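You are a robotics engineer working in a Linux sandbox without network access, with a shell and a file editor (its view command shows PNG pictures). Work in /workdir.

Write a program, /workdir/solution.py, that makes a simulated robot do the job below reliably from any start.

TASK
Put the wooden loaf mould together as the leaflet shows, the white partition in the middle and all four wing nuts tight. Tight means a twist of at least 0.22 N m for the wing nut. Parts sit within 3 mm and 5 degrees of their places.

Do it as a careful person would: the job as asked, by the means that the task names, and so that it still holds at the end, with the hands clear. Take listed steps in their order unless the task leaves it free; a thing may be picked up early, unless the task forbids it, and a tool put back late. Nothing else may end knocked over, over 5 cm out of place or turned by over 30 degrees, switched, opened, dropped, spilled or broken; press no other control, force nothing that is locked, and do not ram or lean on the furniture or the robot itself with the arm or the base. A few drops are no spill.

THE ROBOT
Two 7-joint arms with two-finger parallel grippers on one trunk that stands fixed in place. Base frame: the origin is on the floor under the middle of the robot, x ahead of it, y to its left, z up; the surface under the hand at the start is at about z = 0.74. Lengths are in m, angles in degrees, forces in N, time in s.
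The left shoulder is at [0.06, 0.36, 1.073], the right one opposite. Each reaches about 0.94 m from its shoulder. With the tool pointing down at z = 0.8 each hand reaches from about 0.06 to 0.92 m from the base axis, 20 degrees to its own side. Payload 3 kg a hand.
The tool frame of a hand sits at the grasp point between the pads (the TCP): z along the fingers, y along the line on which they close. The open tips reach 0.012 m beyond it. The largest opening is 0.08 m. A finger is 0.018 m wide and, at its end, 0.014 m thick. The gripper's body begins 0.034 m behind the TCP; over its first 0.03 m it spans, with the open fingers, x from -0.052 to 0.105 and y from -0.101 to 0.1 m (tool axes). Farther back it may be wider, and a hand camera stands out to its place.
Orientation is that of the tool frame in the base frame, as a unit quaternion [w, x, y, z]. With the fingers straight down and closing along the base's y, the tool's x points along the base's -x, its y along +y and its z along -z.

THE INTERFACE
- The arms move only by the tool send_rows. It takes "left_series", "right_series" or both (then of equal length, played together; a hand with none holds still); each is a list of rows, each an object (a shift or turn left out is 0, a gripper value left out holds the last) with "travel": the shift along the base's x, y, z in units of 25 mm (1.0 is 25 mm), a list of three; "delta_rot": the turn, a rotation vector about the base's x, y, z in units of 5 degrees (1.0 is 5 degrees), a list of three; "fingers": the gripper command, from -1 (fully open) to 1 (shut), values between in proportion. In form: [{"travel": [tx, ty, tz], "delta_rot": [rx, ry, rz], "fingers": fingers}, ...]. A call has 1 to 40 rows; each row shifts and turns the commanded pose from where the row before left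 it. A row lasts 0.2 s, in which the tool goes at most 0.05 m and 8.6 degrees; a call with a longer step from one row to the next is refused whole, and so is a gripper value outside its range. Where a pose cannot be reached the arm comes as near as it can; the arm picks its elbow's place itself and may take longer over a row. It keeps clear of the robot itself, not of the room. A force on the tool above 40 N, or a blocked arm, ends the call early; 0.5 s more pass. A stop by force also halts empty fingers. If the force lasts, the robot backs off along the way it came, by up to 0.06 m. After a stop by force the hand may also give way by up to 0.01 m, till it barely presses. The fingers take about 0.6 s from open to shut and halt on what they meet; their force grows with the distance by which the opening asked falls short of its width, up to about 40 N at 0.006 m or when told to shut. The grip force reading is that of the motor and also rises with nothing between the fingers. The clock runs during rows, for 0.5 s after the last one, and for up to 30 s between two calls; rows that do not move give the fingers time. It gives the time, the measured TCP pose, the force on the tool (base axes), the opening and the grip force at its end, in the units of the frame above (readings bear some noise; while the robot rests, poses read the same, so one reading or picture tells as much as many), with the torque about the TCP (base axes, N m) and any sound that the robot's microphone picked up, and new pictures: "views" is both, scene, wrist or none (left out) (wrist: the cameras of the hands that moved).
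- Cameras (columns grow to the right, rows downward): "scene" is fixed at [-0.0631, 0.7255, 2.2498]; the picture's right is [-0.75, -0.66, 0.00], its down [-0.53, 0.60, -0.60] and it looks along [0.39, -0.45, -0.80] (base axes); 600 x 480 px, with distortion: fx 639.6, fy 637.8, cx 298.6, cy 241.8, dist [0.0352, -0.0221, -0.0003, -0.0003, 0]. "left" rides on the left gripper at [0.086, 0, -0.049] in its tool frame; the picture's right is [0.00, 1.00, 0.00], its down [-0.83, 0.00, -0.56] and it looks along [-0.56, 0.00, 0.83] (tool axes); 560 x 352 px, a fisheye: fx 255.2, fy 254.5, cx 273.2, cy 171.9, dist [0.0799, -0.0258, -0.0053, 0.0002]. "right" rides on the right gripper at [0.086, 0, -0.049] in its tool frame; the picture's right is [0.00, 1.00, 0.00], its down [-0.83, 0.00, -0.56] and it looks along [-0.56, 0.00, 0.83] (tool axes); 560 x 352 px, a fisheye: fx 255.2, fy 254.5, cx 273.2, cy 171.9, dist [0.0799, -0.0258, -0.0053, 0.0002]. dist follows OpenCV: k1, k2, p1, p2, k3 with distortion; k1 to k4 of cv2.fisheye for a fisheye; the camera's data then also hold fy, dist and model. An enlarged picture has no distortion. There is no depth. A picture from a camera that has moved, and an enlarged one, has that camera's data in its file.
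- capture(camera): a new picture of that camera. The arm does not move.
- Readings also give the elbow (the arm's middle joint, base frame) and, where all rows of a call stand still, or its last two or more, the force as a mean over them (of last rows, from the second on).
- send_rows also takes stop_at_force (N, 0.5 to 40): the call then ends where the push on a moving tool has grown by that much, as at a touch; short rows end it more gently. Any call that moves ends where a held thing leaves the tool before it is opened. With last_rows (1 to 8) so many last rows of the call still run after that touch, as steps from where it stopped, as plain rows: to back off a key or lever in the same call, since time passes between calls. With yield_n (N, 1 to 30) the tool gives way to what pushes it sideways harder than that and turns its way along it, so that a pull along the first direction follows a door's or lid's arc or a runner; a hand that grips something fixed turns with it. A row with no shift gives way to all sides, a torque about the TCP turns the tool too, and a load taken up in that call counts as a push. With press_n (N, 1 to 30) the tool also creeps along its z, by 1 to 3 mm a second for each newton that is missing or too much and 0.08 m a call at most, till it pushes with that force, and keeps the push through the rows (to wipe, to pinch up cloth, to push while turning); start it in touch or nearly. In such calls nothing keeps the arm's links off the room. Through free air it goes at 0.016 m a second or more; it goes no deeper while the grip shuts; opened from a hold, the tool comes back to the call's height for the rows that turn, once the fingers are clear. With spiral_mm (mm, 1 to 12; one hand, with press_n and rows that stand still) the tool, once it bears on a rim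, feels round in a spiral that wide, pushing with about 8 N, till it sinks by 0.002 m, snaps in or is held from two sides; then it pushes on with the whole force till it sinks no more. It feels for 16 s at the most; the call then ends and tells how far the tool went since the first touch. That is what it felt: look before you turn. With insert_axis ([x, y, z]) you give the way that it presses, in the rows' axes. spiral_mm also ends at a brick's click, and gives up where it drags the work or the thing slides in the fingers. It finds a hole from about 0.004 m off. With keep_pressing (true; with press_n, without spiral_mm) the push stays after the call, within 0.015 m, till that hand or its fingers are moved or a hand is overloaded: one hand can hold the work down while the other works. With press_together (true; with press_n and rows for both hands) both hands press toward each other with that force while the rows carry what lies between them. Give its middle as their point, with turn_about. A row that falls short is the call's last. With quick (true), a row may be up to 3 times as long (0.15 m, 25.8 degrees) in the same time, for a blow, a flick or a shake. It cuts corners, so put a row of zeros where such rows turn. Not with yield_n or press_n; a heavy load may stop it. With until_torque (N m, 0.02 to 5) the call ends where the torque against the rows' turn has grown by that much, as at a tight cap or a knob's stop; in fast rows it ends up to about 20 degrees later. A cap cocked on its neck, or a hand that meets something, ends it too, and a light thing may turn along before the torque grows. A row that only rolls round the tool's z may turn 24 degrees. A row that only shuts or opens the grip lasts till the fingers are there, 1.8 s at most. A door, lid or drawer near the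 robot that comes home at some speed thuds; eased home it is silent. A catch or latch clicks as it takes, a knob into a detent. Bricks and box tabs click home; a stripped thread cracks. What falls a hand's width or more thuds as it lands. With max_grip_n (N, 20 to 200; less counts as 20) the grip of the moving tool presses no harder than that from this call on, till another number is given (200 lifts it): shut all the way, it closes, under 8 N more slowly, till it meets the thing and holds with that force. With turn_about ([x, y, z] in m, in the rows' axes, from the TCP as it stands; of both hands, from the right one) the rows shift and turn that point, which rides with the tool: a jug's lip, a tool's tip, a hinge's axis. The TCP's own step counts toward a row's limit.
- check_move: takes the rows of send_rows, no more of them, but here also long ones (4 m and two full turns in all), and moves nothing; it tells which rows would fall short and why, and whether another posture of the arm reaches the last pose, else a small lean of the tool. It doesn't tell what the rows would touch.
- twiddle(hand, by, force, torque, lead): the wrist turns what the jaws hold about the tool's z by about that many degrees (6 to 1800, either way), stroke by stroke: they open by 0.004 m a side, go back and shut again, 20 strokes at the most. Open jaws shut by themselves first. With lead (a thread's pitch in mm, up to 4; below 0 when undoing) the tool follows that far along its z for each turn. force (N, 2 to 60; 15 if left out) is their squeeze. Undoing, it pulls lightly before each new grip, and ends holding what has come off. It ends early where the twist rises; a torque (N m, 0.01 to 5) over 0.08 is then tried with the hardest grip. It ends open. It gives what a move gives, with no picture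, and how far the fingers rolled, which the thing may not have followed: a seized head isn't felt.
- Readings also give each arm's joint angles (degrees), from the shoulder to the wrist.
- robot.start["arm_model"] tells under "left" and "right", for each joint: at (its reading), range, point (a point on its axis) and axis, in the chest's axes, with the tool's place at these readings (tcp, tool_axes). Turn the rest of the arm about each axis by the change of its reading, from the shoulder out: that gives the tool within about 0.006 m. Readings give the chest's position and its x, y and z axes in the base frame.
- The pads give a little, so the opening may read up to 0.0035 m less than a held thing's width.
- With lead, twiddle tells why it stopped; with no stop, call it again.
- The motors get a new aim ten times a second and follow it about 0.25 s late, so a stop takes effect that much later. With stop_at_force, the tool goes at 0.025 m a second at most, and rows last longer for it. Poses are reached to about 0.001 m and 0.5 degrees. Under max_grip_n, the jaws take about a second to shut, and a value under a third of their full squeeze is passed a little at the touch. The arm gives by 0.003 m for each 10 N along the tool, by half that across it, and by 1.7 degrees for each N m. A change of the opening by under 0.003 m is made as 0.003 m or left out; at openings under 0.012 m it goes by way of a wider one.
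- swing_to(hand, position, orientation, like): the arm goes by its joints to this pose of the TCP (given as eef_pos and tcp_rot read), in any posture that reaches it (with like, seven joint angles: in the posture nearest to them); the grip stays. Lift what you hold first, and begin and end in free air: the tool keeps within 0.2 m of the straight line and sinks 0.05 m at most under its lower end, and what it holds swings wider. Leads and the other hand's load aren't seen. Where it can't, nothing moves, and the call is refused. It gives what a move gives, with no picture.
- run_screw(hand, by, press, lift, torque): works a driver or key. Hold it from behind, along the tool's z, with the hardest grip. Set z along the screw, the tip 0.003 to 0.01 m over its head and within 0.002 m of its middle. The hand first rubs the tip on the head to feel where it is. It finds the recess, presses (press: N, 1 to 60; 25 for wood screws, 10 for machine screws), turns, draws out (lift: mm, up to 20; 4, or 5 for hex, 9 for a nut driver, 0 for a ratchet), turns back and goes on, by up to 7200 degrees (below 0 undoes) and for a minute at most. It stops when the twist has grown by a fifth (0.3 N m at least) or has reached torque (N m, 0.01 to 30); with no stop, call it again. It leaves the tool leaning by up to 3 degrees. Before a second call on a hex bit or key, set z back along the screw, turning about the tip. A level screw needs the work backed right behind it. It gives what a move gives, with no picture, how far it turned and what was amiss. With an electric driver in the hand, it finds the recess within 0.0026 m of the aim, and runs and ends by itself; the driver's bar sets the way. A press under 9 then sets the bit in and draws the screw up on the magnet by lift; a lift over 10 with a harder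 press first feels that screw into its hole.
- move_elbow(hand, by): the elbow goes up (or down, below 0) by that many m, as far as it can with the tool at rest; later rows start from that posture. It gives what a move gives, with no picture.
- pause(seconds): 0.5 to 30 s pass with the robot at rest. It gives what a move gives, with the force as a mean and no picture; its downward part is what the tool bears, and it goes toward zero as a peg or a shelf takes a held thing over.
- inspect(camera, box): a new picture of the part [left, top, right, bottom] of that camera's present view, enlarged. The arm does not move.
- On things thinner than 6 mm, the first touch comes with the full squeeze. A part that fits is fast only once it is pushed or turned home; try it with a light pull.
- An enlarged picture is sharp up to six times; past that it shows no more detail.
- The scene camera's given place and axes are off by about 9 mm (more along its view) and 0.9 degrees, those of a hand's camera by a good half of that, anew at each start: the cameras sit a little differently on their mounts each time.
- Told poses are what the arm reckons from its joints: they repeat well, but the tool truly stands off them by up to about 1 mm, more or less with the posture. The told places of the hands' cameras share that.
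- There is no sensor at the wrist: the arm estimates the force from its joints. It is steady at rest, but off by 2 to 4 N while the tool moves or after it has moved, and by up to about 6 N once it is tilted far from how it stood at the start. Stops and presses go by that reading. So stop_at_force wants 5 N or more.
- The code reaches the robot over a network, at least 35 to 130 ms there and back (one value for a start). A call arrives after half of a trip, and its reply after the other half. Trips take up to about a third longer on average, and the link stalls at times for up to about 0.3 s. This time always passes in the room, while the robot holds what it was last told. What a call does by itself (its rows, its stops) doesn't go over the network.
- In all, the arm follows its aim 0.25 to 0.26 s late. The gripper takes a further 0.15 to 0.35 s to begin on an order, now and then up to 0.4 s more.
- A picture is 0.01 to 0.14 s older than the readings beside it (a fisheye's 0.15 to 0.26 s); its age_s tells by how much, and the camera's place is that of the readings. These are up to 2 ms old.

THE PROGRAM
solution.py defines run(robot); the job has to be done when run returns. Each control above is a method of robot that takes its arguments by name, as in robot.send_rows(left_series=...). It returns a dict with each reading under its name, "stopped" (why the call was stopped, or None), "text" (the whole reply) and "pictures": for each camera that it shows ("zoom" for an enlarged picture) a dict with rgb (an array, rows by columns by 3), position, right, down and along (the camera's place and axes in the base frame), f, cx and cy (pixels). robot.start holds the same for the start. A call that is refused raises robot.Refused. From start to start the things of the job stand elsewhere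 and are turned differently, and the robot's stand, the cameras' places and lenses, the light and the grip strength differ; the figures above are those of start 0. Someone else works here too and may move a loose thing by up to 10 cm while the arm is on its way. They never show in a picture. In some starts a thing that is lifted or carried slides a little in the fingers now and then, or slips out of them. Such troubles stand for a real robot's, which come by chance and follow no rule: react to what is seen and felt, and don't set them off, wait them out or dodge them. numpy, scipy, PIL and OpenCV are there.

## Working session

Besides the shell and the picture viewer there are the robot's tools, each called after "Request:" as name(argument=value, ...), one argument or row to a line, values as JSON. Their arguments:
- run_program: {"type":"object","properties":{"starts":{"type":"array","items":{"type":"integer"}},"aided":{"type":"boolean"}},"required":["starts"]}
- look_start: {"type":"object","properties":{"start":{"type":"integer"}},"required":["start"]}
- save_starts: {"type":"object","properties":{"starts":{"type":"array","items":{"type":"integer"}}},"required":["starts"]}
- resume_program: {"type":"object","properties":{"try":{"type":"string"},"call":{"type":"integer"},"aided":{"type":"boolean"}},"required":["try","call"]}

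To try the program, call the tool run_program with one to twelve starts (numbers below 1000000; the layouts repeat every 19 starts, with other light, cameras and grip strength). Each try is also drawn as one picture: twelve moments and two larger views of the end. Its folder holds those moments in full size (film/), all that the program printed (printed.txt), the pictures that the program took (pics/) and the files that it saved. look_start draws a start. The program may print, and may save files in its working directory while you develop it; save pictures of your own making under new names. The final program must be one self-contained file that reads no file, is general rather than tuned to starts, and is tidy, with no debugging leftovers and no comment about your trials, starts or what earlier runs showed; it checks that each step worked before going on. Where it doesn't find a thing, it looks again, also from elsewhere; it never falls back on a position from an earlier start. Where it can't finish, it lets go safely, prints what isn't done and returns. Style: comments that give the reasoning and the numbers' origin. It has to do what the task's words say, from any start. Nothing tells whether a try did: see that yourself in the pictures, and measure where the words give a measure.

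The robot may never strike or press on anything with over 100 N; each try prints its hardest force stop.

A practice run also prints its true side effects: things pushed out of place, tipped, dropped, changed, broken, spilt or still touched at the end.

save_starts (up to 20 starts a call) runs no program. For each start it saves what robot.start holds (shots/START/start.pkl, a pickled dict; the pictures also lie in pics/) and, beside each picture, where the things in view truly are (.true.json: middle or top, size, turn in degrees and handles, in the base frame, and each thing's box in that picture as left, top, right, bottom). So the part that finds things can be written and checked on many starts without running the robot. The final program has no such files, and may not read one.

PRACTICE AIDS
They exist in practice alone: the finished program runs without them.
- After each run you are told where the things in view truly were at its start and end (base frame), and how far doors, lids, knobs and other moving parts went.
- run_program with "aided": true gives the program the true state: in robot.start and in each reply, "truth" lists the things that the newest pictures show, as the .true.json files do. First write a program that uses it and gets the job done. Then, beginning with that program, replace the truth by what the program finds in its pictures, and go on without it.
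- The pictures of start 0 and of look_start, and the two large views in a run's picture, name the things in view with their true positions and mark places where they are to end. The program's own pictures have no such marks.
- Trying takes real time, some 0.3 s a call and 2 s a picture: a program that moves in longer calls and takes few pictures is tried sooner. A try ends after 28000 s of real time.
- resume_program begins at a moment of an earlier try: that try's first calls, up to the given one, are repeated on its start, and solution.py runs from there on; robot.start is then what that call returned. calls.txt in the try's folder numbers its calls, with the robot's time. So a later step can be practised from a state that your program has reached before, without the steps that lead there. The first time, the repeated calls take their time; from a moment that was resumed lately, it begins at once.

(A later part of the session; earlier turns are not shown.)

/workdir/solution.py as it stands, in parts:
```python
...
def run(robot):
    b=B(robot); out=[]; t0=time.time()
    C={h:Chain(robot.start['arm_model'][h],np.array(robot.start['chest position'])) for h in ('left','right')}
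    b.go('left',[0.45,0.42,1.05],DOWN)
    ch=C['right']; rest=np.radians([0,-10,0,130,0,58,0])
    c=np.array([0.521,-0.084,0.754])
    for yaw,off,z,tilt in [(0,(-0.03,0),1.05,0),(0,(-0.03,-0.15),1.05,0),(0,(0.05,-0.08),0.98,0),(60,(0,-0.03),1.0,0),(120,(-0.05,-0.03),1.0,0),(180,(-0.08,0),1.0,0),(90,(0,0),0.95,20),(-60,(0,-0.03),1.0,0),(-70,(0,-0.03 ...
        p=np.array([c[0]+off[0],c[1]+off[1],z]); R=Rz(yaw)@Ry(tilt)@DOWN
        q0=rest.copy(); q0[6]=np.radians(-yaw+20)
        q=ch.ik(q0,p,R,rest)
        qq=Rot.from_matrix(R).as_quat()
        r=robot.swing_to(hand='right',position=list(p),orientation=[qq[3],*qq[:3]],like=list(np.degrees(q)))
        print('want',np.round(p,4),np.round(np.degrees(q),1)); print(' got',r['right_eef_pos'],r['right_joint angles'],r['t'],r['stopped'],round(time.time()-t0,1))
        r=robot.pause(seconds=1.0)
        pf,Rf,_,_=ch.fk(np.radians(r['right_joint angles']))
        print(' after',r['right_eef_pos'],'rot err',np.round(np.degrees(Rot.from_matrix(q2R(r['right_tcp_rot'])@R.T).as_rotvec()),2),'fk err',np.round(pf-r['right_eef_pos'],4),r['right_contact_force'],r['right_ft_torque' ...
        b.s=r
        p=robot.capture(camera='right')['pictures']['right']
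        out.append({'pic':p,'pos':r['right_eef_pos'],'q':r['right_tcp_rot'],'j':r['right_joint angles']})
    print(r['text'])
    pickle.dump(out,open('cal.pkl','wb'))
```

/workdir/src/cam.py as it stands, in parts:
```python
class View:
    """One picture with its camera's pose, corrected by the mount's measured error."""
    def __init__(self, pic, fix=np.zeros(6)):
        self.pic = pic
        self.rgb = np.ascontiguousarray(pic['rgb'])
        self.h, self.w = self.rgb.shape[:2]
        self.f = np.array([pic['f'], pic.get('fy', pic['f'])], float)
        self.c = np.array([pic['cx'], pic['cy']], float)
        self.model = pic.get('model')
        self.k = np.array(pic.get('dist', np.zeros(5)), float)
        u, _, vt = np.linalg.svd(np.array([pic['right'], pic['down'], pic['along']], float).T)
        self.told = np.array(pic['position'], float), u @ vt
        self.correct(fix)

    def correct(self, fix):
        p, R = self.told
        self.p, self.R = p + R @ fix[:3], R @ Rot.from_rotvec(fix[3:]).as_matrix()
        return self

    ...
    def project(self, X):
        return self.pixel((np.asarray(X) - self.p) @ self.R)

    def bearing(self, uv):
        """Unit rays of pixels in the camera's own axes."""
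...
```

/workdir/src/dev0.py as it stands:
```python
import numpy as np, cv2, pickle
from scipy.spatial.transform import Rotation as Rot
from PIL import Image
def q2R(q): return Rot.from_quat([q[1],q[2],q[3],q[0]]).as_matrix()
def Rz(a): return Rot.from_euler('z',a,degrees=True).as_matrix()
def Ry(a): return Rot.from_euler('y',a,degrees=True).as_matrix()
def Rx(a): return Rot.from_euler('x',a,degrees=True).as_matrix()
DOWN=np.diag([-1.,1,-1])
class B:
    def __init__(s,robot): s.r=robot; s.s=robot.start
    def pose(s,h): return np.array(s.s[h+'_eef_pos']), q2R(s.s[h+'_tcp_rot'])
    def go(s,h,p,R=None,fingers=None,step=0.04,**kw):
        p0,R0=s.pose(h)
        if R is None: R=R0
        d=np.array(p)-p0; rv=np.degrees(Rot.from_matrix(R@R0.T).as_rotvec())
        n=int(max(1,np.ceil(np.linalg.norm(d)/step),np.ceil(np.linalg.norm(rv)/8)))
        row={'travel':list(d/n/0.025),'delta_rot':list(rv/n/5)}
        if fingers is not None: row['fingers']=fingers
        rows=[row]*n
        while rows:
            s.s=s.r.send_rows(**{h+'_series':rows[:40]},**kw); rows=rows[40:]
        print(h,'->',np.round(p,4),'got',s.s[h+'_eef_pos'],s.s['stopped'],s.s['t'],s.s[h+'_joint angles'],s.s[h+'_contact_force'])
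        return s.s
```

```bash
cd /workdir; mv src/dev0.py tmp/; mv src/cam.py tmp/cam_old.py; cat > src/00_head.py <<'E'
import cv2
import numpy as np
from scipy.optimize import least_squares
from scipy.spatial.transform import Rotation as Rot

cv2.setNumThreads(1)
X, Y, Z = np.eye(3)
DOWN = np.diag([-1.0, 1.0, -1.0])       # fingers straight down, closing along the base's y
CAMERA = np.array([0.086, 0.0, -0.049])  # the hand camera's place in the tool frame
CAMERA_LEAN = 34.0                      # it looks this far off the tool's z, toward the fingers


class Trouble(Exception):
    """A step did not work."""


def turn(axis, degrees):
    return Rot.from_rotvec(np.radians(degrees) * unit(np.asarray(axis, float))).as_matrix()


def unit(v):
    return v / (np.linalg.norm(v, axis=-1, keepdims=True) + 1e-12)


def rotvec(R):
    """A rotation as a vector in degrees."""
    return np.degrees(Rot.from_matrix(R).as_rotvec())


def angle(a, b):
    return np.degrees(np.arccos(np.clip(unit(a) @ unit(b), -1, 1)))


def heading(v):
    return np.degrees(np.arctan2(v[1], v[0]))


class Pose:
    """A frame: its origin p and its axes, the columns of R."""
    def __init__(self, p=(0, 0, 0), R=np.eye(3)):
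        self.p, self.R = np.array(p, float), np.array(R, float)

    def __matmul__(self, other):
        return Pose(self.p + self.R @ other.p, self.R @ other.R)

    def __call__(self, points):
        return np.asarray(points) @ self.R.T + self.p

    def inv(self):
        return Pose(-self.R.T @ self.p, self.R.T)

    def moved(self, shift):
        return Pose(self.p + shift, self.R)

    def turned(self, axis, degrees):
        return Pose(self.p, turn(axis, degrees) @ self.R)

    def toward(self, other, share):
        step = Rot.from_rotvec(np.radians(rotvec(other.R @ self.R.T)) * share).as_matrix()
        return Pose(self.p + share * (other.p - self.p), step @ self.R)

    def gap(self, other):
        """Distance (m) and angle (degrees) to another pose."""
        return np.linalg.norm(other.p - self.p), np.linalg.norm(rotvec(other.R @ self.R.T))


def flat(x, y, z, yaw):
    return Pose([x, y, z], turn(Z, yaw))


def hand_axes(yaw, lean=0.0):
    """Fingers down, turned by yaw, then leaning so that the camera looks more steeply down."""
    return turn(Z, yaw) @ turn(Y, lean) @ DOWN


E
cp tmp/cam_old.py src/10_cam.py; printf '\n\n' >> src/10_cam.py
mv src/kin.py tmp/kin_old.py
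cat > src/20_kin.py <<'E'
class Chain:
    """An arm's kinematics from robot.start['arm_model'], in the base frame."""
    REST = np.radians([0, -10, 0, 130, 0, 58, 0])  # elbow up, as the arms start

    def __init__(self, model, chest):
        self.at = np.radians(model['at'])
        self.low, self.high = np.radians(model['range']).T
        self.point = np.array(model['point']) + chest
        self.axis = unit(np.array(model['axis']))
        self.K = np.array([np.cross(np.eye(3), a) for a in self.axis])
        self.KK = self.K @ self.K
        u, _, vt = np.linalg.svd(np.array(model['tool_axes']).T)
        self.tool = Pose(np.array(model['tcp']) + chest, u @ vt)

    def fk(self, q):
        """The tool's pose, and each joint's point and axis."""
        d = (q - self.at)[:, None, None]
        turns = np.eye(3) + np.sin(d) * self.K + (1 - np.cos(d)) * self.KK
        R, t = np.eye(3), np.zeros(3)
        points, axes = np.empty((7, 3)), np.empty((7, 3))
        for i in range(7):
            points[i], axes[i] = R @ self.point[i] + t, R @ self.axis[i]
            R = R @ turns[i]
            t = points[i] - R @ self.point[i]
        return Pose(t, R) @ self.tool, points, axes

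    def ik(self, q, goal, rest=None, steps=40):
        """Joints near q for this pose, with the elbow drawn toward rest if given; or None."""
        q = np.array(q, float)
        for i in range(steps):
            tool, points, axes = self.fk(q)
            e = np.concatenate([goal.p - tool.p, 0.3 * cv2.Rodrigues(goal.R @ tool.R.T)[0].ravel()])
            J = np.concatenate([np.cross(axes, tool.p - points).T, 0.3 * axes.T])
            inv = J.T @ np.linalg.inv(J @ J.T + 2e-4 * np.eye(6))
            dq = inv @ e
            if rest is not None and i < steps - 15:
                pull = 0.3 * (rest - q) * [1, 1, 1, 1, 1, 1, 0]
                dq += pull - inv @ (J @ pull)
            elif np.abs(e).max() < 2e-4:
                return q
            q = np.clip(q + dq / max(1, np.abs(dq).max() / 0.4), self.low, self.high)
        return None

    def margin(self, q):
        """Degrees to the nearest joint stop."""
        return np.degrees(np.minimum(q - self.low, self.high - q).min())

    def postures(self, goal, rest=REST):
        """Elbow-up postures that reach the pose, one for each way round of the last joint."""
        found = []
        for roll in (-45, -150, 60):
            q = self.ik(np.r_[rest[:6], np.radians(roll)], goal, rest)
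            if q is not None and all(np.abs(q - other).max() > 0.5 for other in found):
                found.append(q)
        return sorted(found, key=lambda q: np.linalg.norm((q - rest)[:6]))


E
cat > src/30_arm.py <<'E'
class Arm:
    """One arm with its gripper and camera."""
    def __init__(self, cell, name):
        self.cell, self.robot, self.name = cell, cell.robot, name
        start = self.robot.start
        self.chain = Chain(start['arm_model'][name], np.array(start['chest position']))
        self.sign = 1 if name == 'left' else -1
        self.fix = np.zeros(6)
        self.aim = self.pose

    def read(self, what):
        return np.array(self.cell.state[f'{self.name}_{what}'], float)

    @property
    def pose(self):
        w, x, y, z = self.read('tcp_rot')
        return Pose(self.read('eef_pos'), Rot.from_quat([x, y, z, w]).as_matrix())

    @property
    def q(self):
        return np.radians(self.read('joint angles'))

    @property
    def opening(self):
        return float(self.read('opening'))

    def row(self, shift=(0, 0, 0), spin=(0, 0, 0), opening=None):
        row = {'travel': [float(v) / 0.025 for v in shift], 'delta_rot': [float(v) / 5 for v in spin]}
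        if opening is not None:
            row['fingers'] = float(np.clip(1 - opening / 0.04, -1, 1))
        return row

    def send(self, rows, **options):
        """Play the rows; returns why they were cut short, or None."""
        for i in range(0, len(rows), 40):
            reply = self.robot.send_rows(**{self.name + '_series': rows[i:i + 40]}, **options)
            self.cell.state = reply
            if reply['stopped']:
                self.aim = self.pose
                return reply['stopped']
            for row in rows[i:i + 40]:
                spin = Rot.from_rotvec(np.radians(row['delta_rot']) * 5).as_matrix()
                self.aim = Pose(self.aim.p + np.array(row['travel']) * 0.025, spin @ self.aim.R)
        return None

    def line(self, *goals, step=0.03, spin=8.0, opening=None, still=0, **options):
        """Straight moves through these poses, at most step (m) and spin (degrees) a row."""
        rows, here = [], self.aim
        for goal in goals:
            way, swing = here.gap(goal)
            n = int(max(1, np.ceil(way / step - 1e-6), np.ceil(swing / spin - 1e-6)))
            rows += [self.row((goal.p - here.p) / n, rotvec(goal.R @ here.R.T) / n, opening)] * n
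            here = goal
        return self.send(rows + [self.row()] * still, **options)

    def fingers(self, opening, still=1, **options):
        return self.send([self.row(opening=opening)] + [self.row()] * still, **options)

    def swing(self, goal, q):
        x, y, z, w = Rot.from_matrix(goal.R).as_quat().tolist()
        reply = self.robot.swing_to(hand=self.name, position=goal.p.tolist(), orientation=[w, x, y, z],
                                    like=np.degrees(q).tolist())
        self.cell.state = reply
        self.aim = self.pose if reply['stopped'] else goal
        return reply['stopped']

    def look(self, settle=0.8):
        """A picture; the pause lets the arm come to rest and the picture catch up with it."""
        if settle:
            self.cell.state = self.robot.pause(seconds=settle)
        return View(self.robot.capture(camera=self.name)['pictures'][self.name], self.fix)

    def eye(self):
        """Where the camera looks from now, without taking a picture."""
        tool = self.pose
        axes = tool.R @ turn(Y, -CAMERA_LEAN) @ np.array([Y, -X, Z]).T
        return View(dict(self.robot.start['pictures'][self.name], position=tool(CAMERA),
                         right=axes[:, 0], down=axes[:, 1], along=axes[:, 2]), self.fix)

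    def zoom(self, points, least=58):
        """An enlarged picture round these points; least (px) keeps within the sharp six times."""
        eye = self.eye()
        uv = eye.project(np.reshape(points, (-1, 3)))
        half = min(max(np.ptp(uv, axis=0).max() / 2, least / 2), eye.h / 2 - 1)
        mid = np.clip((uv.min(0) + uv.max(0)) / 2, half, np.array([eye.w, eye.h]) - half)
        box = [int(v) for v in (*(mid - half), *(mid + half))]
        return View(self.robot.inspect(camera=self.name, box=box)['pictures']['zoom'], self.fix)


def camera_at(place, yaw, lean):
    """The tool pose that puts the hand camera at this place."""
    axes = hand_axes(yaw, lean)
    return Pose(np.array(place) - axes @ CAMERA, axes)


E
cat > tmp/devlog.py <<'E'
import pickle, time, traceback
_LOG=open('log.txt','w'); _T0=time.time()
def log(*a):
    _LOG.write(' '.join((np.array2string(np.round(x,4),separator=',',suppress_small=True) if isinstance(x,np.ndarray) else ('%.4g'%x if isinstance(x,float) else str(x))) for x in a)+'\n'); _LOG.flush()
def dump(name,obj): pickle.dump(obj,open(name+'.pkl','wb'))
class Cell0:
    def __init__(s,robot):
        s.robot=robot; s.state=robot.start
        s.arms={n:Arm(s,n) for n in ('left','right')}
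E
cat src/00* src/10* src/20* src/30* tmp/devlog.py - > solution.py <<'E'
SURVEY=[((0.42,0.36,1.17),0,15),((0.68,0.36,1.2),0,45),((0.60,0.47,1.17),-75,5),((0.66,0.25,1.2),-165,20),((0.58,0.08,1.18),70,25),((0.42,0.06,1.15),0,5)]
def run(robot):
    c=Cell0(robot); out={}
    for a in c.arms.values():
        g=Pose([0.35,0.45*a.sign,1.1],DOWN); a.swing(g,a.chain.postures(g)[0])
    for n,a in c.arms.items():
        out[n]=[]
        for (x,y,z),yaw,lean in SURVEY:
            g=camera_at([x,y*a.sign,z],yaw*a.sign,lean); q=a.chain.postures(g)[0]
            st=a.swing(g,q); v=a.look(); out[n].append(v.pic)
            log(n,g.p,np.degrees(q).round(),st,c.state['t'],a.pose.gap(g), np.linalg.norm(a.eye().p-v.p), np.linalg.norm(rotvec(a.eye().R@v.R.T)))
        truth=TR.get('t') or robot.start['truth']; TR['t']=truth
        out[n+'_nuts']=[]
        for t in truth:
            if t['name']=='wing nut' and t['centre'][1]*a.sign>0.05:
                p=np.array(t['centre']); rec=[]
                for off,yaw,lean in (((-0.05,0.04,0.17),0,10),((0.0,-0.05,0.17),50,15)):
                    off=np.array(off)*[1,a.sign,1]
                    g=camera_at(p+off,yaw*a.sign,lean); q=a.chain.postures(g)[0]
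                    if a.aim.p[2]>1.0: a.swing(g.moved(Z*0.12),q)
                    st=a.line(g,still=4)
                    rec.append(a.zoom(p+np.array([[-1,-1,0],[1,1,0],[1,-1,0],[-1,1,0]])*0.032).pic)
                    log('nut',p,st,c.state['t'])
                out[n+'_nuts'].append((t,rec))
                a.line(a.aim.moved(Z*0.14))
        g=Pose([0.35,0.45*a.sign,1.1],DOWN); a.swing(g,a.chain.postures(g)[0])
    out['truth']=robot.start['truth']
    dump('survey',out)
TR={}
E
python3 - <<'E'
import pickle
src=open('solution.py').read().replace("open('log.txt','w')","open('/dev/null','w')")
exec(src)
d=pickle.load(open('shots/4/start.pkl','rb'))
class R: start=d
c=Cell0(R)
for n,a in c.arms.items():
    print(a.eye().p, d['pictures'][n]['position'], a.eye().R[:,2], d['pictures'][n]['along'],a.eye().R[:,0])
    for (x,y,z),yaw,lean in SURVEY:
        g=camera_at([x,y*a.sign,z],yaw*a.sign,lean); t=time.time(); qs=a.chain.postures(g)
        print(n,g.p.round(3),[np.degrees(q).round() for q in qs],round(time.time()-t,3))
E
```

```text
[0.4709 0.1664 1.0715] [0.4713 0.1676 1.0708] [ 0.5591929   0.         -0.82903757] [ 0.5619  0.0012 -0.8272] [0. 1. 0.]
left [0.49 0.36 1.1 ] [array([  0., -12.,   0., 126.,  -0.,  82.,   0.])] 0.008
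left [0.706 0.36  1.105] [] 0.011
left [0.621 0.391 1.114] [array([ -1.,   1.,  -1., 110.,  -5.,  70., -75.])] 0.007
left [0.598 0.233 1.125] [array([   6.,  -10.,    9.,  127.,  -12.,   46., -143.])] 0.008
left [0.6   0.134 1.099] [array([  6.,   6.,   9., 108.,  26.,  70.,  76.])] 0.009
left [0.501 0.06  1.094] [array([ 17.,  -1.,  17., 115.,   3.,  70.,  32.])] 0.007
[ 0.42   -0.2807  1.1026] [ 0.4204 -0.2799  1.102 ] [ 0.5591929   0.         -0.82903757] [ 0.5626  0.0012 -0.8267] [0. 1. 0.]
right [ 0.49 -0.36  1.1 ] [array([ -0., -12.,  -0., 126.,   0.,  82.,  -0.])] 0.007
right [ 0.706 -0.36   1.105] [] 0.011
right [ 0.621 -0.391  1.114] [array([ -1.,   1.,  -1., 110.,  -5.,  70., -75.])] 0.007
right [ 0.598 -0.233  1.125] [array([   6.,  -10.,    9.,  127.,  -12.,   46., -143.])] 0.008
right [ 0.6   -0.134  1.099] [array([  6.,   6.,   9., 108.,  26.,  70.,  76.])] 0.008
right [ 0.501 -0.06   1.094] [array([ 17.,  -1.,  17., 115.,   3.,  70.,  32.])] 0.007
```

```bash
cd /workdir; sed -i 's/((0.68,0.36,1.2),0,45)/((0.62,0.36,1.16),0,38)/; s/np.linalg.norm(a.eye().p-v.p), np.linalg.norm(rotvec(a.eye().R@v.R.T)))/a.pose.inv()(v.p), rotvec(a.pose.R.T@v.R@a.eye().R.T@a.pose.R))/' solution.py; python3 - <<'E'
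import pickle
src=open('solution.py').read().replace("open('log.txt','w')","open('/dev/null','w')")
exec(src)
d=pickle.load(open('shots/4/start.pkl','rb'))
class R: start=d
c=Cell0(R); a=c.arms['left']
print(a.chain.postures(camera_at(*SURVEY[1])))
E
```

```text
[array([ 8.43202740e-05,  6.82891358e-01,  6.99704113e-05,  1.04976360e+00,
       -1.18149722e-04,  2.07193571e+00,  1.90076803e-04])]
```

Request:
run_program(
  starts=[0,2,5,6,8,9,10,11,12,13,14,18],
  aided=true,
)

```text
start 0: the program ran to its end; ended at 96 s after 62 calls; force stops 0; side effects: none; picture: runs/007_start0/film.png
truly, at the start (base frame, m): studded base board middle [0.628, -0.056, 0.786], turned -35.0 degrees; grooved side middle [0.619, 0.203, 0.779], turned -7.0 degrees; end wall middle [0.671, 0.299, 0.779], turned -97.0 degrees; grooved side middle [0.64, -0.276, 0.779], turned -6.0 degrees; end wall middle [0.671, -0.357, 0.779], turned -96.0 degrees; loaf partition middle [0.663, -0.427, 0.779], turned -96.0 degrees; wing nut middle [0.751, 0.263, 0.752], turned 167.0 degrees; wing nut middle [0.664, 0.386, 0.749], turned -172.0 degrees; wing nut middle [0.495, -0.311, 0.752], turned -62.0 degrees; wing nut middle [0.741, -0.371, 0.752], turned -90.0 degrees; right mould parts board middle [0.632, -0.348, 0.749], turned -96.0 degrees; left mould parts board middle [0.627, 0.274, 0.749], turned -97.0 degrees
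truly, at the end (base frame, m): studded base board middle [0.628, -0.056, 0.786], turned -35.0 degrees; grooved side middle [0.619, 0.203, 0.779], turned -7.0 degrees; end wall middle [0.671, 0.299, 0.779], turned -97.0 degrees; grooved side middle [0.64, -0.276, 0.779], turned -6.0 degrees; end wall middle [0.671, -0.357, 0.779], turned -96.0 degrees; loaf partition middle [0.663, -0.427, 0.779], turned -96.0 degrees; wing nut middle [0.751, 0.263, 0.752], turned 167.0 degrees; wing nut middle [0.664, 0.386, 0.749], turned -172.0 degrees; wing nut middle [0.495, -0.311, 0.752], turned -62.0 degrees; wing nut middle [0.741, -0.371, 0.752], turned -90.0 degrees

start 2: the program ran to its end; ended at 99 s after 62 calls; force stops 0; side effects: none; picture: runs/007_start2/film.png
truly, at the start (base frame, m): studded base board middle [0.62, -0.03, 0.786], turned -90.0 degrees; grooved side middle [0.623, 0.2, 0.779], turned -162.0 degrees; end wall middle [0.608, 0.303, 0.779], turned -90.0 degrees; grooved side middle [0.739, -0.252, 0.779], turned 83.0 degrees; end wall middle [0.64, -0.329, 0.779], turned -95.0 degrees; loaf partition middle [0.634, -0.399, 0.779], turned -95.0 degrees; wing nut middle [0.433, 0.304, 0.752], turned 175.0 degrees; wing nut middle [0.609, 0.354, 0.752], turned -83.0 degrees; wing nut middle [0.646, -0.226, 0.752], turned -68.0 degrees; wing nut middle [0.529, -0.422, 0.751], turned 17.0 degrees; right mould parts board middle [0.6, -0.321, 0.749], turned -95.0 degrees; left mould parts board middle [0.568, 0.273, 0.749], turned -90.0 degrees; loaf mould leaflet middle [0.905, -0.148, 0.873], turned -83.0 degrees
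truly, at the end (base frame, m): studded base board middle [0.62, -0.03, 0.786], turned -90.0 degrees; grooved side middle [0.623, 0.2, 0.779], turned -162.0 degrees; end wall middle [0.608, 0.303, 0.779], turned -90.0 degrees; grooved side middle [0.739, -0.252, 0.779], turned 83.0 degrees; end wall middle [0.64, -0.329, 0.779], turned -95.0 degrees; loaf partition middle [0.634, -0.399, 0.779], turned -95.0 degrees; wing nut middle [0.433, 0.304, 0.752], turned 175.0 degrees; wing nut middle [0.609, 0.354, 0.752], turned -83.0 degrees; wing nut middle [0.646, -0.226, 0.752], turned -68.0 degrees; wing nut middle [0.529, -0.422, 0.751], turned 17.0 degrees

start 5: the program ran to its end; ended at 93 s after 62 calls; force stops 0; side effects: none; picture: runs/007_start5/film.png
truly, at the start (base frame, m): studded base board middle [0.698, 0.058, 0.786], turned -86.0 degrees; grooved side middle [0.725, 0.422, 0.779], turned 177.0 degrees; end wall middle [0.7, 0.386, 0.779], turned -93.0 degrees; grooved side middle [0.671, -0.162, 0.779], turned -3.0 degrees; end wall middle [0.706, -0.242, 0.779], turned -93.0 degrees; loaf partition middle [0.702, -0.311, 0.779], turned -93.0 degrees; wing nut middle [0.541, 0.396, 0.752], turned 176.0 degrees; wing nut middle [0.736, 0.473, 0.746], turned -98.0 degrees; wing nut middle [0.507, -0.138, 0.747], turned -78.0 degrees; wing nut middle [0.617, -0.254, 0.752], turned 151.0 degrees; left mould parts board middle [0.659, 0.359, 0.749], turned -93.0 degrees; right mould parts board middle [0.666, -0.234, 0.749], turned -93.0 degrees
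truly, at the end (base frame, m): studded base board middle [0.698, 0.058, 0.786], turned -86.0 degrees; grooved side middle [0.725, 0.422, 0.779], turned 177.0 degrees; end wall middle [0.7, 0.386, 0.779], turned -93.0 degrees; grooved side middle [0.671, -0.162, 0.779], turned -3.0 degrees; end wall middle [0.706, -0.242, 0.779], turned -93.0 degrees; loaf partition middle [0.702, -0.311, 0.779], turned -93.0 degrees; wing nut middle [0.541, 0.396, 0.752], turned 176.0 degrees; wing nut middle [0.507, -0.138, 0.747], turned -78.0 degrees; wing nut middle [0.617, -0.254, 0.752], turned 151.0 degrees

start 6: the program ran to its end; ended at 96 s after 62 calls; force stops 0; side effects: none; picture: runs/007_start6/film.png
truly, at the start (base frame, m): studded base board middle [0.673, -0.068, 0.786], turned -141.0 degrees; grooved side middle [0.605, 0.179, 0.779], turned -169.0 degrees; end wall middle [0.678, 0.26, 0.779], turned -83.0 degrees; grooved side middle [0.663, -0.298, 0.779], turned 0.0 degrees; end wall middle [0.703, -0.375, 0.779], turned -90.0 degrees; loaf partition middle [0.702, -0.445, 0.779], turned -90.0 degrees; wing nut middle [0.478, 0.217, 0.748], turned -81.0 degrees; wing nut middle [0.475, 0.262, 0.748], turned -8.0 degrees; wing nut middle [0.512, -0.39, 0.752], turned 50.0 degrees; wing nut middle [0.7, -0.485, 0.75], turned 46.0 degrees; right mould parts board middle [0.663, -0.37, 0.749], turned -90.0 degrees; left mould parts board middle [0.642, 0.226, 0.749], turned -83.0 degrees
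truly, at the end (base frame, m): studded base board middle [0.673, -0.068, 0.786], turned -141.0 degrees; grooved side middle [0.605, 0.179, 0.779], turned -169.0 degrees; end wall middle [0.678, 0.26, 0.779], turned -83.0 degrees; grooved side middle [0.663, -0.298, 0.779], turned 0.0 degrees; end wall middle [0.703, -0.375, 0.779], turned -90.0 degrees; loaf partition middle [0.702, -0.445, 0.779], turned -90.0 degrees; wing nut middle [0.478, 0.217, 0.748], turned -81.0 degrees; wing nut middle [0.475, 0.262, 0.748], turned -8.0 degrees; wing nut middle [0.512, -0.39, 0.752], turned 50.0 degrees; wing nut middle [0.7, -0.485, 0.75], turned 46.0 degrees

start 8: the program ran to its end; ended at 94 s after 62 calls; force stops 0; side effects: none; picture: runs/007_start8/film.png
truly, at the start (base frame, m): studded base board middle [0.571, 0.087, 0.786], turned 80.0 degrees; grooved side middle [0.495, 0.32, 0.779], turned -2.0 degrees; end wall middle [0.538, 0.421, 0.779], turned -92.0 degrees; grooved side middle [0.51, -0.166, 0.779], turned -8.0 degrees; end wall middle [0.539, -0.248, 0.779], turned -98.0 degrees; loaf partition middle [0.529, -0.317, 0.779], turned -98.0 degrees; wing nut middle [0.421, 0.24, 0.746], turned 104.0 degrees; wing nut middle [0.428, 0.516, 0.746], turned 52.0 degrees; wing nut middle [0.633, -0.244, 0.752], turned 161.0 degrees; wing nut middle [0.428, -0.321, 0.752], turned -38.0 degrees; right mould parts board middle [0.5, -0.238, 0.749], turned -98.0 degrees; loaf mould leaflet middle [0.832, 0.192, 0.873], turned -76.0 degrees; left mould parts board middle [0.497, 0.392, 0.749], turned -92.0 degrees
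truly, at the end (base frame, m): studded base board middle [0.571, 0.087, 0.786], turned 80.0 degrees; grooved side middle [0.495, 0.32, 0.779], turned -2.0 degrees; end wall middle [0.538, 0.421, 0.779], turned -92.0 degrees; grooved side middle [0.51, -0.166, 0.779], turned -8.0 degrees; end wall middle [0.539, -0.248, 0.779], turned -98.0 degrees; loaf partition middle [0.529, -0.317, 0.779], turned -98.0 degrees; wing nut middle [0.421, 0.24, 0.746], turned 104.0 degrees; wing nut middle [0.428, 0.516, 0.746], turned 52.0 degrees; wing nut middle [0.633, -0.244, 0.752], turned 161.0 degrees; wing nut middle [0.428, -0.321, 0.752], turned -38.0 degrees; left mould parts board middle [0.497, 0.392, 0.749], turned -92.0 degrees; right mould parts board middle [0.5, -0.238, 0.749], turned -98.0 degrees

start 9: the program ran to its end; ended at 97 s after 62 calls; force stops 0; side effects: none; picture: runs/007_start9/film.png
truly, at the start (base frame, m): studded base board middle [0.629, -0.076, 0.786], turned -103.0 degrees; grooved side middle [0.579, 0.179, 0.779], turned 6.0 degrees; end wall middle [0.609, 0.285, 0.779], turned -84.0 degrees; grooved side middle [0.533, -0.304, 0.779], turned -3.0 degrees; end wall middle [0.569, -0.383, 0.779], turned -93.0 degrees; loaf partition middle [0.566, -0.453, 0.779], turned -93.0 degrees; wing nut middle [0.417, 0.124, 0.747], turned -72.0 degrees; wing nut middle [0.446, 0.326, 0.752], turned -97.0 degrees; wing nut middle [0.389, -0.371, 0.752], turned 40.0 degrees; wing nut middle [0.448, -0.471, 0.752], turned -89.0 degrees; right mould parts board middle [0.53, -0.376, 0.749], turned -93.0 degrees; left mould parts board middle [0.572, 0.251, 0.749], turned -84.0 degrees
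truly, at the end (base frame, m): studded base board middle [0.629, -0.076, 0.786], turned -103.0 degrees; grooved side middle [0.579, 0.179, 0.779], turned 6.0 degrees; end wall middle [0.609, 0.285, 0.779], turned -84.0 degrees; grooved side middle [0.533, -0.304, 0.779], turned -3.0 degrees; end wall middle [0.569, -0.383, 0.779], turned -93.0 degrees; loaf partition middle [0.566, -0.453, 0.779], turned -93.0 degrees; wing nut middle [0.417, 0.124, 0.747], turned -72.0 degrees; wing nut middle [0.446, 0.326, 0.752], turned -97.0 degrees; wing nut middle [0.389, -0.371, 0.752], turned 40.0 degrees; wing nut middle [0.448, -0.471, 0.752], turned -89.0 degrees; right mould parts board middle [0.53, -0.376, 0.749], turned -93.0 degrees

start 10: the program ran to its end; ended at 92 s after 62 calls; force stops 0; side effects: none; picture: runs/007_start10/film.png
truly, at the start (base frame, m): studded base board middle [0.622, -0.049, 0.786], turned 89.0 degrees; grooved side middle [0.463, 0.139, 0.779], turned -113.0 degrees; end wall middle [0.615, 0.29, 0.779], turned -90.0 degrees; grooved side middle [0.602, -0.286, 0.779], turned -13.0 degrees; end wall middle [0.624, -0.37, 0.779], turned -103.0 degrees; loaf partition middle [0.609, -0.438, 0.779], turned -103.0 degrees; wing nut middle [0.707, 0.279, 0.752], turned 21.0 degrees; wing nut middle [0.703, 0.329, 0.752], turned 153.0 degrees; wing nut middle [0.455, -0.161, 0.746], turned -19.0 degrees; wing nut middle [0.533, -0.377, 0.752], turned 30.0 degrees; right mould parts board middle [0.586, -0.356, 0.749], turned -103.0 degrees; left mould parts board middle [0.574, 0.26, 0.749], turned -90.0 degrees
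truly, at the end (base frame, m): studded base board middle [0.622, -0.049, 0.786], turned 89.0 degrees; grooved side middle [0.463, 0.139, 0.779], turned -113.0 degrees; end wall middle [0.615, 0.29, 0.779], turned -90.0 degrees; grooved side middle [0.602, -0.286, 0.779], turned -13.0 degrees; end wall middle [0.624, -0.37, 0.779], turned -103.0 degrees; loaf partition middle [0.609, -0.438, 0.779], turned -103.0 degrees; wing nut middle [0.707, 0.279, 0.752], turned 21.0 degrees; wing nut middle [0.703, 0.329, 0.752], turned 153.0 degrees; wing nut middle [0.455, -0.161, 0.746], turned -19.0 degrees; wing nut middle [0.533, -0.377, 0.752], turned 30.0 degrees; right mould parts board middle [0.586, -0.356, 0.749], turned -103.0 degrees

start 11: the program ran to its end; ended at 101 s after 62 calls; force stops 0; side effects: none; picture: runs/007_start11/film.png
truly, at the start (base frame, m): studded base board middle [0.613, 0.072, 0.786], turned -96.0 degrees; grooved side middle [0.589, 0.257, 0.779], turned -3.0 degrees; end wall middle [0.58, 0.394, 0.779], turned -88.0 degrees; grooved side middle [0.512, -0.2, 0.779], turned -178.0 degrees; end wall middle [0.588, -0.248, 0.779], turned -85.0 degrees; loaf partition middle [0.594, -0.318, 0.779], turned -85.0 degrees; wing nut middle [0.583, 0.353, 0.752], turned -24.0 degrees; wing nut middle [0.381, 0.462, 0.748], turned 85.0 degrees; wing nut middle [0.406, -0.309, 0.752], turned 99.0 degrees; wing nut middle [0.688, -0.314, 0.752], turned 36.0 degrees; left mould parts board middle [0.541, 0.363, 0.749], turned -88.0 degrees; right mould parts board middle [0.548, -0.247, 0.749], turned -85.0 degrees
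truly, at the end (base frame, m): studded base board middle [0.613, 0.072, 0.786], turned -96.0 degrees; grooved side middle [0.589, 0.257, 0.779], turned -3.0 degrees; end wall middle [0.58, 0.394, 0.779], turned -88.0 degrees; grooved side middle [0.512, -0.2, 0.779], turned -178.0 degrees; end wall middle [0.588, -0.248, 0.779], turned -85.0 degrees; loaf partition middle [0.594, -0.318, 0.779], turned -85.0 degrees; wing nut middle [0.583, 0.353, 0.752], turned -24.0 degrees; wing nut middle [0.381, 0.462, 0.748], turned 85.0 degrees; wing nut middle [0.406, -0.309, 0.752], turned 99.0 degrees; wing nut middle [0.688, -0.314, 0.752], turned 36.0 degrees; left mould parts board middle [0.541, 0.363, 0.749], turned -88.0 degrees

start 12: the program ran to its end; ended at 97 s after 62 calls; force stops 0; side effects: none; picture: runs/007_start12/film.png
truly, at the start (base frame, m): studded base board middle [0.654, 0.07, 0.786], turned -80.0 degrees; grooved side middle [0.592, 0.279, 0.779], turned 11.0 degrees; end wall middle [0.661, 0.421, 0.779], turned -82.0 degrees; grooved side middle [0.486, -0.301, 0.779], turned -89.0 degrees; end wall middle [0.647, -0.241, 0.779], turned -80.0 degrees; loaf partition middle [0.66, -0.31, 0.779], turned -80.0 degrees; wing nut middle [0.731, 0.37, 0.752], turned 48.0 degrees; wing nut middle [0.469, 0.403, 0.751], turned -161.0 degrees; wing nut middle [0.564, -0.134, 0.749], turned -155.0 degrees; wing nut middle [0.566, -0.291, 0.752], turned 108.0 degrees; right mould parts board middle [0.607, -0.243, 0.749], turned -80.0 degrees; left mould parts board middle [0.626, 0.386, 0.749], turned -82.0 degrees
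truly, at the end (base frame, m): studded base board middle [0.654, 0.07, 0.786], turned -80.0 degrees; grooved side middle [0.592, 0.279, 0.779], turned 11.0 degrees; end wall middle [0.661, 0.421, 0.779], turned -82.0 degrees; grooved side middle [0.486, -0.301, 0.779], turned -89.0 degrees; end wall middle [0.647, -0.241, 0.779], turned -80.0 degrees; loaf partition middle [0.66, -0.31, 0.779], turned -80.0 degrees; wing nut middle [0.731, 0.37, 0.752], turned 48.0 degrees; wing nut middle [0.469, 0.403, 0.751], turned -161.0 degrees; wing nut middle [0.564, -0.134, 0.749], turned -155.0 degrees; wing nut middle [0.566, -0.291, 0.752], turned 108.0 degrees

start 13: the program crashed; ended at 44 s after 28 calls; force stops 0; side effects: none; picture: runs/007_start13/film.png
truly, at the start (base frame, m): studded base board middle [0.678, 0.002, 0.786], turned -10.0 degrees; grooved side middle [0.604, 0.239, 0.779], turned 176.0 degrees; end wall middle [0.725, 0.356, 0.779], turned -96.0 degrees; grooved side middle [0.615, -0.192, 0.779], turned 5.0 degrees; end wall middle [0.662, -0.265, 0.779], turned -85.0 degrees; loaf partition middle [0.668, -0.335, 0.779], turned -85.0 degrees; wing nut middle [0.637, 0.385, 0.752], turned 58.0 degrees; wing nut middle [0.786, 0.39, 0.752], turned 133.0 degrees; wing nut middle [0.509, -0.292, 0.752], turned 82.0 degrees; wing nut middle [0.523, -0.337, 0.756], turned -10.0 degrees; right mould parts board middle [0.621, -0.264, 0.749], turned -85.0 degrees; left mould parts board middle [0.682, 0.33, 0.749], turned -96.0 degrees
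truly, at the end (base frame, m): studded base board middle [0.678, 0.002, 0.786], turned -10.0 degrees; grooved side middle [0.604, 0.239, 0.779], turned 176.0 degrees; end wall middle [0.725, 0.356, 0.779], turned -96.0 degrees; grooved side middle [0.615, -0.192, 0.779], turned 5.0 degrees; end wall middle [0.662, -0.265, 0.779], turned -85.0 degrees; loaf partition middle [0.668, -0.335, 0.779], turned -85.0 degrees; wing nut middle [0.637, 0.385, 0.752], turned 58.0 degrees; wing nut middle [0.786, 0.39, 0.752], turned 133.0 degrees; wing nut middle [0.509, -0.292, 0.752], turned 82.0 degrees; wing nut middle [0.523, -0.337, 0.756], turned -10.0 degrees; left mould parts board middle [0.682, 0.33, 0.749], turned -96.0 degrees; loaf mould leaflet middle [0.993, 0.076, 0.873], turned -80.0 degrees
Traceback (most recent call last):
  File "solution.py", line 319, in run
    g=camera_at(p+off,yaw*a.sign,lean); q=a.chain.postures(g)[0]
                                          ~~~~~~~~~~~~~~~~~~~^^^
IndexError: list index out of range

start 14: the program ran to its end; ended at 90 s after 62 calls; force stops 0; side effects: none; picture: runs/007_start14/film.png
truly, at the start (base frame, m): studded base board middle [0.579, -0.022, 0.786], turned 165.0 degrees; grooved side middle [0.669, 0.232, 0.779], turned 3.0 degrees; end wall middle [0.618, 0.268, 0.779], turned -86.0 degrees; grooved side middle [0.531, -0.294, 0.779], turned 13.0 degrees; end wall middle [0.587, -0.36, 0.779], turned -77.0 degrees; loaf partition middle [0.603, -0.428, 0.779], turned -77.0 degrees; wing nut middle [0.707, 0.301, 0.752], turned 120.0 degrees; wing nut middle [0.573, 0.336, 0.752], turned 170.0 degrees; wing nut middle [0.383, -0.38, 0.748], turned -111.0 degrees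; wing nut middle [0.405, -0.473, 0.746], turned 59.0 degrees; left mould parts board middle [0.58, 0.235, 0.749], turned -86.0 degrees; right mould parts board middle [0.547, -0.364, 0.749], turned -77.0 degrees
truly, at the end (base frame, m): studded base board middle [0.579, -0.022, 0.786], turned 165.0 degrees; grooved side middle [0.669, 0.232, 0.779], turned 3.0 degrees; end wall middle [0.618, 0.268, 0.779], turned -86.0 degrees; grooved side middle [0.531, -0.294, 0.779], turned 13.0 degrees; end wall middle [0.587, -0.36, 0.779], turned -77.0 degrees; loaf partition middle [0.603, -0.428, 0.779], turned -77.0 degrees; wing nut middle [0.707, 0.301, 0.752], turned 120.0 degrees; wing nut middle [0.573, 0.336, 0.752], turned 170.0 degrees; wing nut middle [0.383, -0.38, 0.748], turned -111.0 degrees; wing nut middle [0.405, -0.473, 0.746], turned 59.0 degrees; right mould parts board middle [0.547, -0.364, 0.749], turned -77.0 degrees

start 18: the program ran to its end; ended at 93 s after 62 calls; force stops 0; side effects: none; picture: runs/007_start18/film.png
truly, at the start (base frame, m): studded base board middle [0.608, 0.086, 0.786], turned 86.0 degrees; grooved side middle [0.582, 0.359, 0.779], turned 179.0 degrees; end wall middle [0.523, 0.439, 0.779], turned -89.0 degrees; grooved side middle [0.461, -0.13, 0.779], turned 5.0 degrees; end wall middle [0.507, -0.203, 0.779], turned -85.0 degrees; loaf partition middle [0.512, -0.273, 0.779], turned -85.0 degrees; wing nut middle [0.372, 0.299, 0.751], turned 22.0 degrees; wing nut middle [0.377, 0.499, 0.752], turned 145.0 degrees; wing nut middle [0.361, -0.205, 0.756], turned 10.0 degrees; wing nut middle [0.367, -0.259, 0.752], turned 18.0 degrees; left mould parts board middle [0.483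, 0.409, 0.749], turned -89.0 degrees; right mould parts board middle [0.467, -0.201, 0.749], turned -85.0 degrees; loaf mould leaflet middle [0.835, 0.009, 0.873], turned -92.0 degrees
truly, at the end (base frame, m): studded base board middle [0.608, 0.086, 0.786], turned 86.0 degrees; grooved side middle [0.582, 0.359, 0.779], turned 179.0 degrees; end wall middle [0.523, 0.439, 0.779], turned -89.0 degrees; grooved side middle [0.461, -0.13, 0.779], turned 5.0 degrees; end wall middle [0.507, -0.203, 0.779], turned -85.0 degrees; loaf partition middle [0.512, -0.273, 0.779], turned -85.0 degrees; wing nut middle [0.372, 0.299, 0.751], turned 22.0 degrees; wing nut middle [0.377, 0.499, 0.752], turned 145.0 degrees; wing nut middle [0.361, -0.205, 0.756], turned 10.0 degrees; wing nut middle [0.367, -0.259, 0.752], turned 18.0 degrees; left mould parts board middle [0.483, 0.409, 0.749], turned -89.0 degrees; right mould parts board middle [0.467, -0.201, 0.749], turned -85.0 degrees
```

```bash
cd /workdir; cat runs/007_start2/log.txt
```

```text
left [0.4904,0.36  ,1.1004] [ -0.,-12., -0.,126., -0., 82.,  0.] None 7.5 (np.float64(0.0008933268564998289), np.float64(0.2923659894014592)) [ 0.0855,-0.0011,-0.0486] [ 0.0091,-0.239 , 0.0439]
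left [0.6576,0.36  ,1.0684] [ -0., 39., -0., 60., -0.,119., -0.] None 11.8 (np.float64(0.001229956017337043), np.float64(0.208753982769128)) [ 0.0852,-0.0011,-0.0489] [ 0.0773,-0.1779,-0.0756]
left [0.6211,0.3914,1.1137] [ -1.,  1., -1.,110., -5., 70.,-75.] None 16.9 (np.float64(0.0006035121329246102), np.float64(0.10490450018270543)) [ 0.0846,-0.    ,-0.0483] [-0.0468,-0.152 , 0.039 ]
left [0.5981,0.2334,1.1245] [   6., -10.,   9., 127., -12.,  46.,-143.] None 20.8 (np.float64(0.000512675490220922), np.float64(0.32634004121983085)) [ 0.0858, 0.0015,-0.0483] [ 0.0824,-0.233 , 0.0881]
left [0.5996,0.1338,1.0992] [  6.,  6.,  9.,108., 26., 70., 76.] None 28.2 (np.float64(0.0003284305434760518), np.float64(0.140079078987298)) [ 0.0867,-0.0007,-0.0478] [ 0.0745,-0.303 ,-0.039 ]
left [0.5014,0.06  ,1.0937] [ 17., -1., 17.,115.,  3., 70., 32.] None 31.7 (np.float64(0.0005089384676713251), np.float64(0.04381589608584626)) [ 0.0857,-0.0012,-0.0482] [-0.0162,-0.2642, 0.0105]
nut [0.433,0.304,0.752] None 35.8
nut [0.433,0.304,0.752] None 38.7
nut [0.609,0.354,0.752] None 43.5
nut [0.609,0.354,0.752] None 46.4
right [ 0.4904,-0.36  , 1.1004] [  0.,-12.,  0.,126., -0., 82.,  0.] None 54.7 (np.float64(0.0007448159855736923), np.float64(0.23537999229430795)) [ 0.0853,-0.0007,-0.0484] [-0.057 ,-0.1247,-0.0322]
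right [ 0.6576,-0.36  , 1.0684] [  0., 39., -0., 60., -0.,119., -0.] None 58.9 (np.float64(0.0009260203903896732), np.float64(0.24811967647481173)) [ 0.0855,-0.0008,-0.0488] [-0.0656,-0.1943,-0.0049]
right [ 0.6211,-0.3914, 1.1137] [ -1.,  1., -1.,110., -5., 70.,-75.] None 63.8 (np.float64(0.0001341277708625623), np.float64(0.23319619634794217)) [ 0.0867,-0.0002,-0.0482] [-0.0986,-0.2393, 0.0492]
right [ 0.5981,-0.2334, 1.1245] [   6., -10.,   9., 127., -12.,  46.,-143.] None 67.7 (np.float64(0.000624622550852433), np.float64(0.15508548644133335)) [ 0.0866, 0.0005,-0.0482] [-0.0175,-0.2154, 0.0023]
right [ 0.5996,-0.1338, 1.0992] [  6.,  6.,  9.,108., 26., 70., 76.] None 75.2 (np.float64(0.00034151361035173464), np.float64(0.04533395096858147)) [ 0.085 , 0.0001,-0.0489] [ 0.0123,-0.1412, 0.0099]
right [ 0.5014,-0.06  , 1.0937] [ 17., -1., 17.,115.,  3., 70., 32.] None 78.5 (np.float64(9.109041953417838e-05), np.float64(0.04381589608584626)) [ 0.0856,-0.0008,-0.0483] [-0.0461,-0.267 ,-0.0488]
nut [ 0.646,-0.226, 0.752] None 83.8
nut [ 0.646,-0.226, 0.752] None 86.8
nut [ 0.529,-0.422, 0.751] None 92.1
nut [ 0.529,-0.422, 0.751] None 95
```

```bash
cd /workdir; cat > tmp/t3.py <<'E'
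import pickle,sys
exec(open('src/00_head.py').read()); exec(open('src/10_cam.py').read())
sift=cv2.SIFT_create(contrastThreshold=0.02,enable_precise_upscale=True)
for s in (4,23,42):
    recs=pickle.load(open(f'runs/006_start{s}/cal.pkl','rb'))
    V=[View(r['pic']) for r in recs]; F=[]
    T=[Pose(r['pos'],Rot.from_quat(np.roll(r['q'],-1)).as_matrix()) for r in recs]
    mount=Rot.from_matrix([t.R.T@v.R for t,v in zip(T,V)]).mean().as_matrix()
    print(np.round(mount[:,2],4), np.degrees(np.arctan2(mount[0,2],mount[2,2])))
    print(np.round([(v.p-t.p-v.R@mount.T@CAMERA)*1e3 for t,v in zip(T,V)],1).T)
    for v in V:
        kp,de=sift.detectAndCompute(cv2.cvtColor(v.rgb,cv2.COLOR_RGB2GRAY),None); F.append((np.array([k.pt for k in kp]),de))
    M=np.array([(i,j,*F[i][0][a.queryIdx],*F[j][0][a.trainIdx]) for i in range(len(V)) for j in range(i) for a,b in cv2.BFMatcher().knnMatch(F[i][1],F[j][1],k=2) if a.distance<0.75*b.distance])
    for mode in ('cam','tcp'):
        if mode=='tcp':
            for t,v in zip(T,V): v.told=(t.p+v.told[1]@mount.T@CAMERA,v.told[1])
        I=M[:,0].astype(int); J=M[:,1].astype(int); bi=V[0].bearing(M[:,2:4]); bj=V[0].bearing(M[:,4:6])
        def res(x,full=False):
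            P=np.array([v.correct(x).p for v in V]); R=np.array([v.R for v in V])
            a=np.einsum('nij,nj->ni',R[I],bi); b=np.einsum('nij,nj->ni',R[J],bj); t=P[J]-P[I]
            n=np.cross(a,b); nn=np.linalg.norm(n,axis=1); gap=(t*n).sum(1)/nn
            da=(np.cross(t,b)*n).sum(1)/nn**2; db=(np.cross(t,a)*n).sum(1)/nn**2
            e=gap/np.hypot(da,db)*255
            return (e,da,db,P[I]+a*da[:,None]) if full else e
        e,da,db,P=res(np.zeros(6),True); ok=(np.abs(e)<12)&(da>0.15)&(db>0.15)&(P[:,2]>0.7)&(P[:,2]<1.03)
        I,J,bi,bj=I[ok],J[ok],bi[ok],bj[ok]; x=np.zeros(6)
        for sc in (3,1,0.3): x=least_squares(res,x,loss='cauchy',f_scale=sc,x_scale=[1e-3]*3+[3e-3]*3).x
        print(s,mode,np.round(x[:3]*1e3,2),np.round(np.degrees(x[3:]),3),np.median(np.abs(res(x))))
E
python3 tmp/t3.py
python3 - <<'E'
import pickle,glob
from PIL import Image
W=Image.new('RGB',(8*250,6*250))
k=0
for s in (0,5,6,8,12,18):
    d=pickle.load(open(f'/workdir/runs/007_start{s}/survey.pkl','rb'))
    for n in ('left','right'):
        for t,rec in d[n+'_nuts']:
            for p in rec:
                W.paste(Image.fromarray(p['rgb']).resize((250,250),Image.LANCZOS),((k%8)*250,(k//8)*250)); k+=1
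W.save('/workdir/tmp/a.png')
E
```

```text
[-5.626e-01  6.000e-04  8.267e-01] -34.23432392835095
[[ 0.3  0.3  0.3  0.4  0.   0.2 -0.  -0.   0.1  0.2 -0.1]
 [ 0.9  0.8  0.6  0.7  0.9  0.6  0.6  0.6  0.9  0.6  0.8]
 [-0.6 -0.7 -0.7 -0.5 -0.6 -0.4 -0.3 -0.7 -0.8 -0.6 -0.7]]
4 cam [-0.04  2.08 -1.49] [-0.184  0.527 -0.162] 0.1557069171979092
4 tcp [-0.1   1.76 -1.11] [-0.2    0.52  -0.173] 0.16163391293133583
[-0.5624 -0.0011  0.8269] -34.221104405937254
[[-0.6 -0.3 -0.3 -0.6 -0.3 -0.5 -0.3 -0.3 -0.4 -0.4 -0.5]
 [ 0.5  0.8  0.4  0.7  0.5  0.2  0.2  0.5  0.4  0.6  0.4]
 [-0.3 -0.5 -0.7 -0.9 -0.8 -0.4 -0.7 -0.6 -0.4 -0.6 -0.4]]
23 cam [4.63 0.02 7.99] [0.01  0.216 0.018] 0.1790178016804437
23 tcp [ 4.62 -0.07  8.  ] [-0.005  0.241  0.022] 0.1879347100031044
[-5.620e-01  6.000e-04  8.272e-01] -34.192495276684774
[[ 0.4  0.5  0.4  0.4  0.4  0.2  0.2  0.3  0.4  0.5  0.2]
 [ 0.8  1.   0.8  0.8  0.8  0.8  0.8  0.9  0.8  0.9  0.8]
 [-0.8 -0.9 -0.8 -0.9 -0.7 -0.6 -0.8 -0.9 -0.8 -1.1 -0.9]]
42 cam [ 4.28 -1.75 -7.84] [-0.239 -0.226 -0.275] 0.19804204430320577
42 tcp [ 4.27 -1.68 -7.88] [-0.232 -0.225 -0.288] 0.19352430016815017
```

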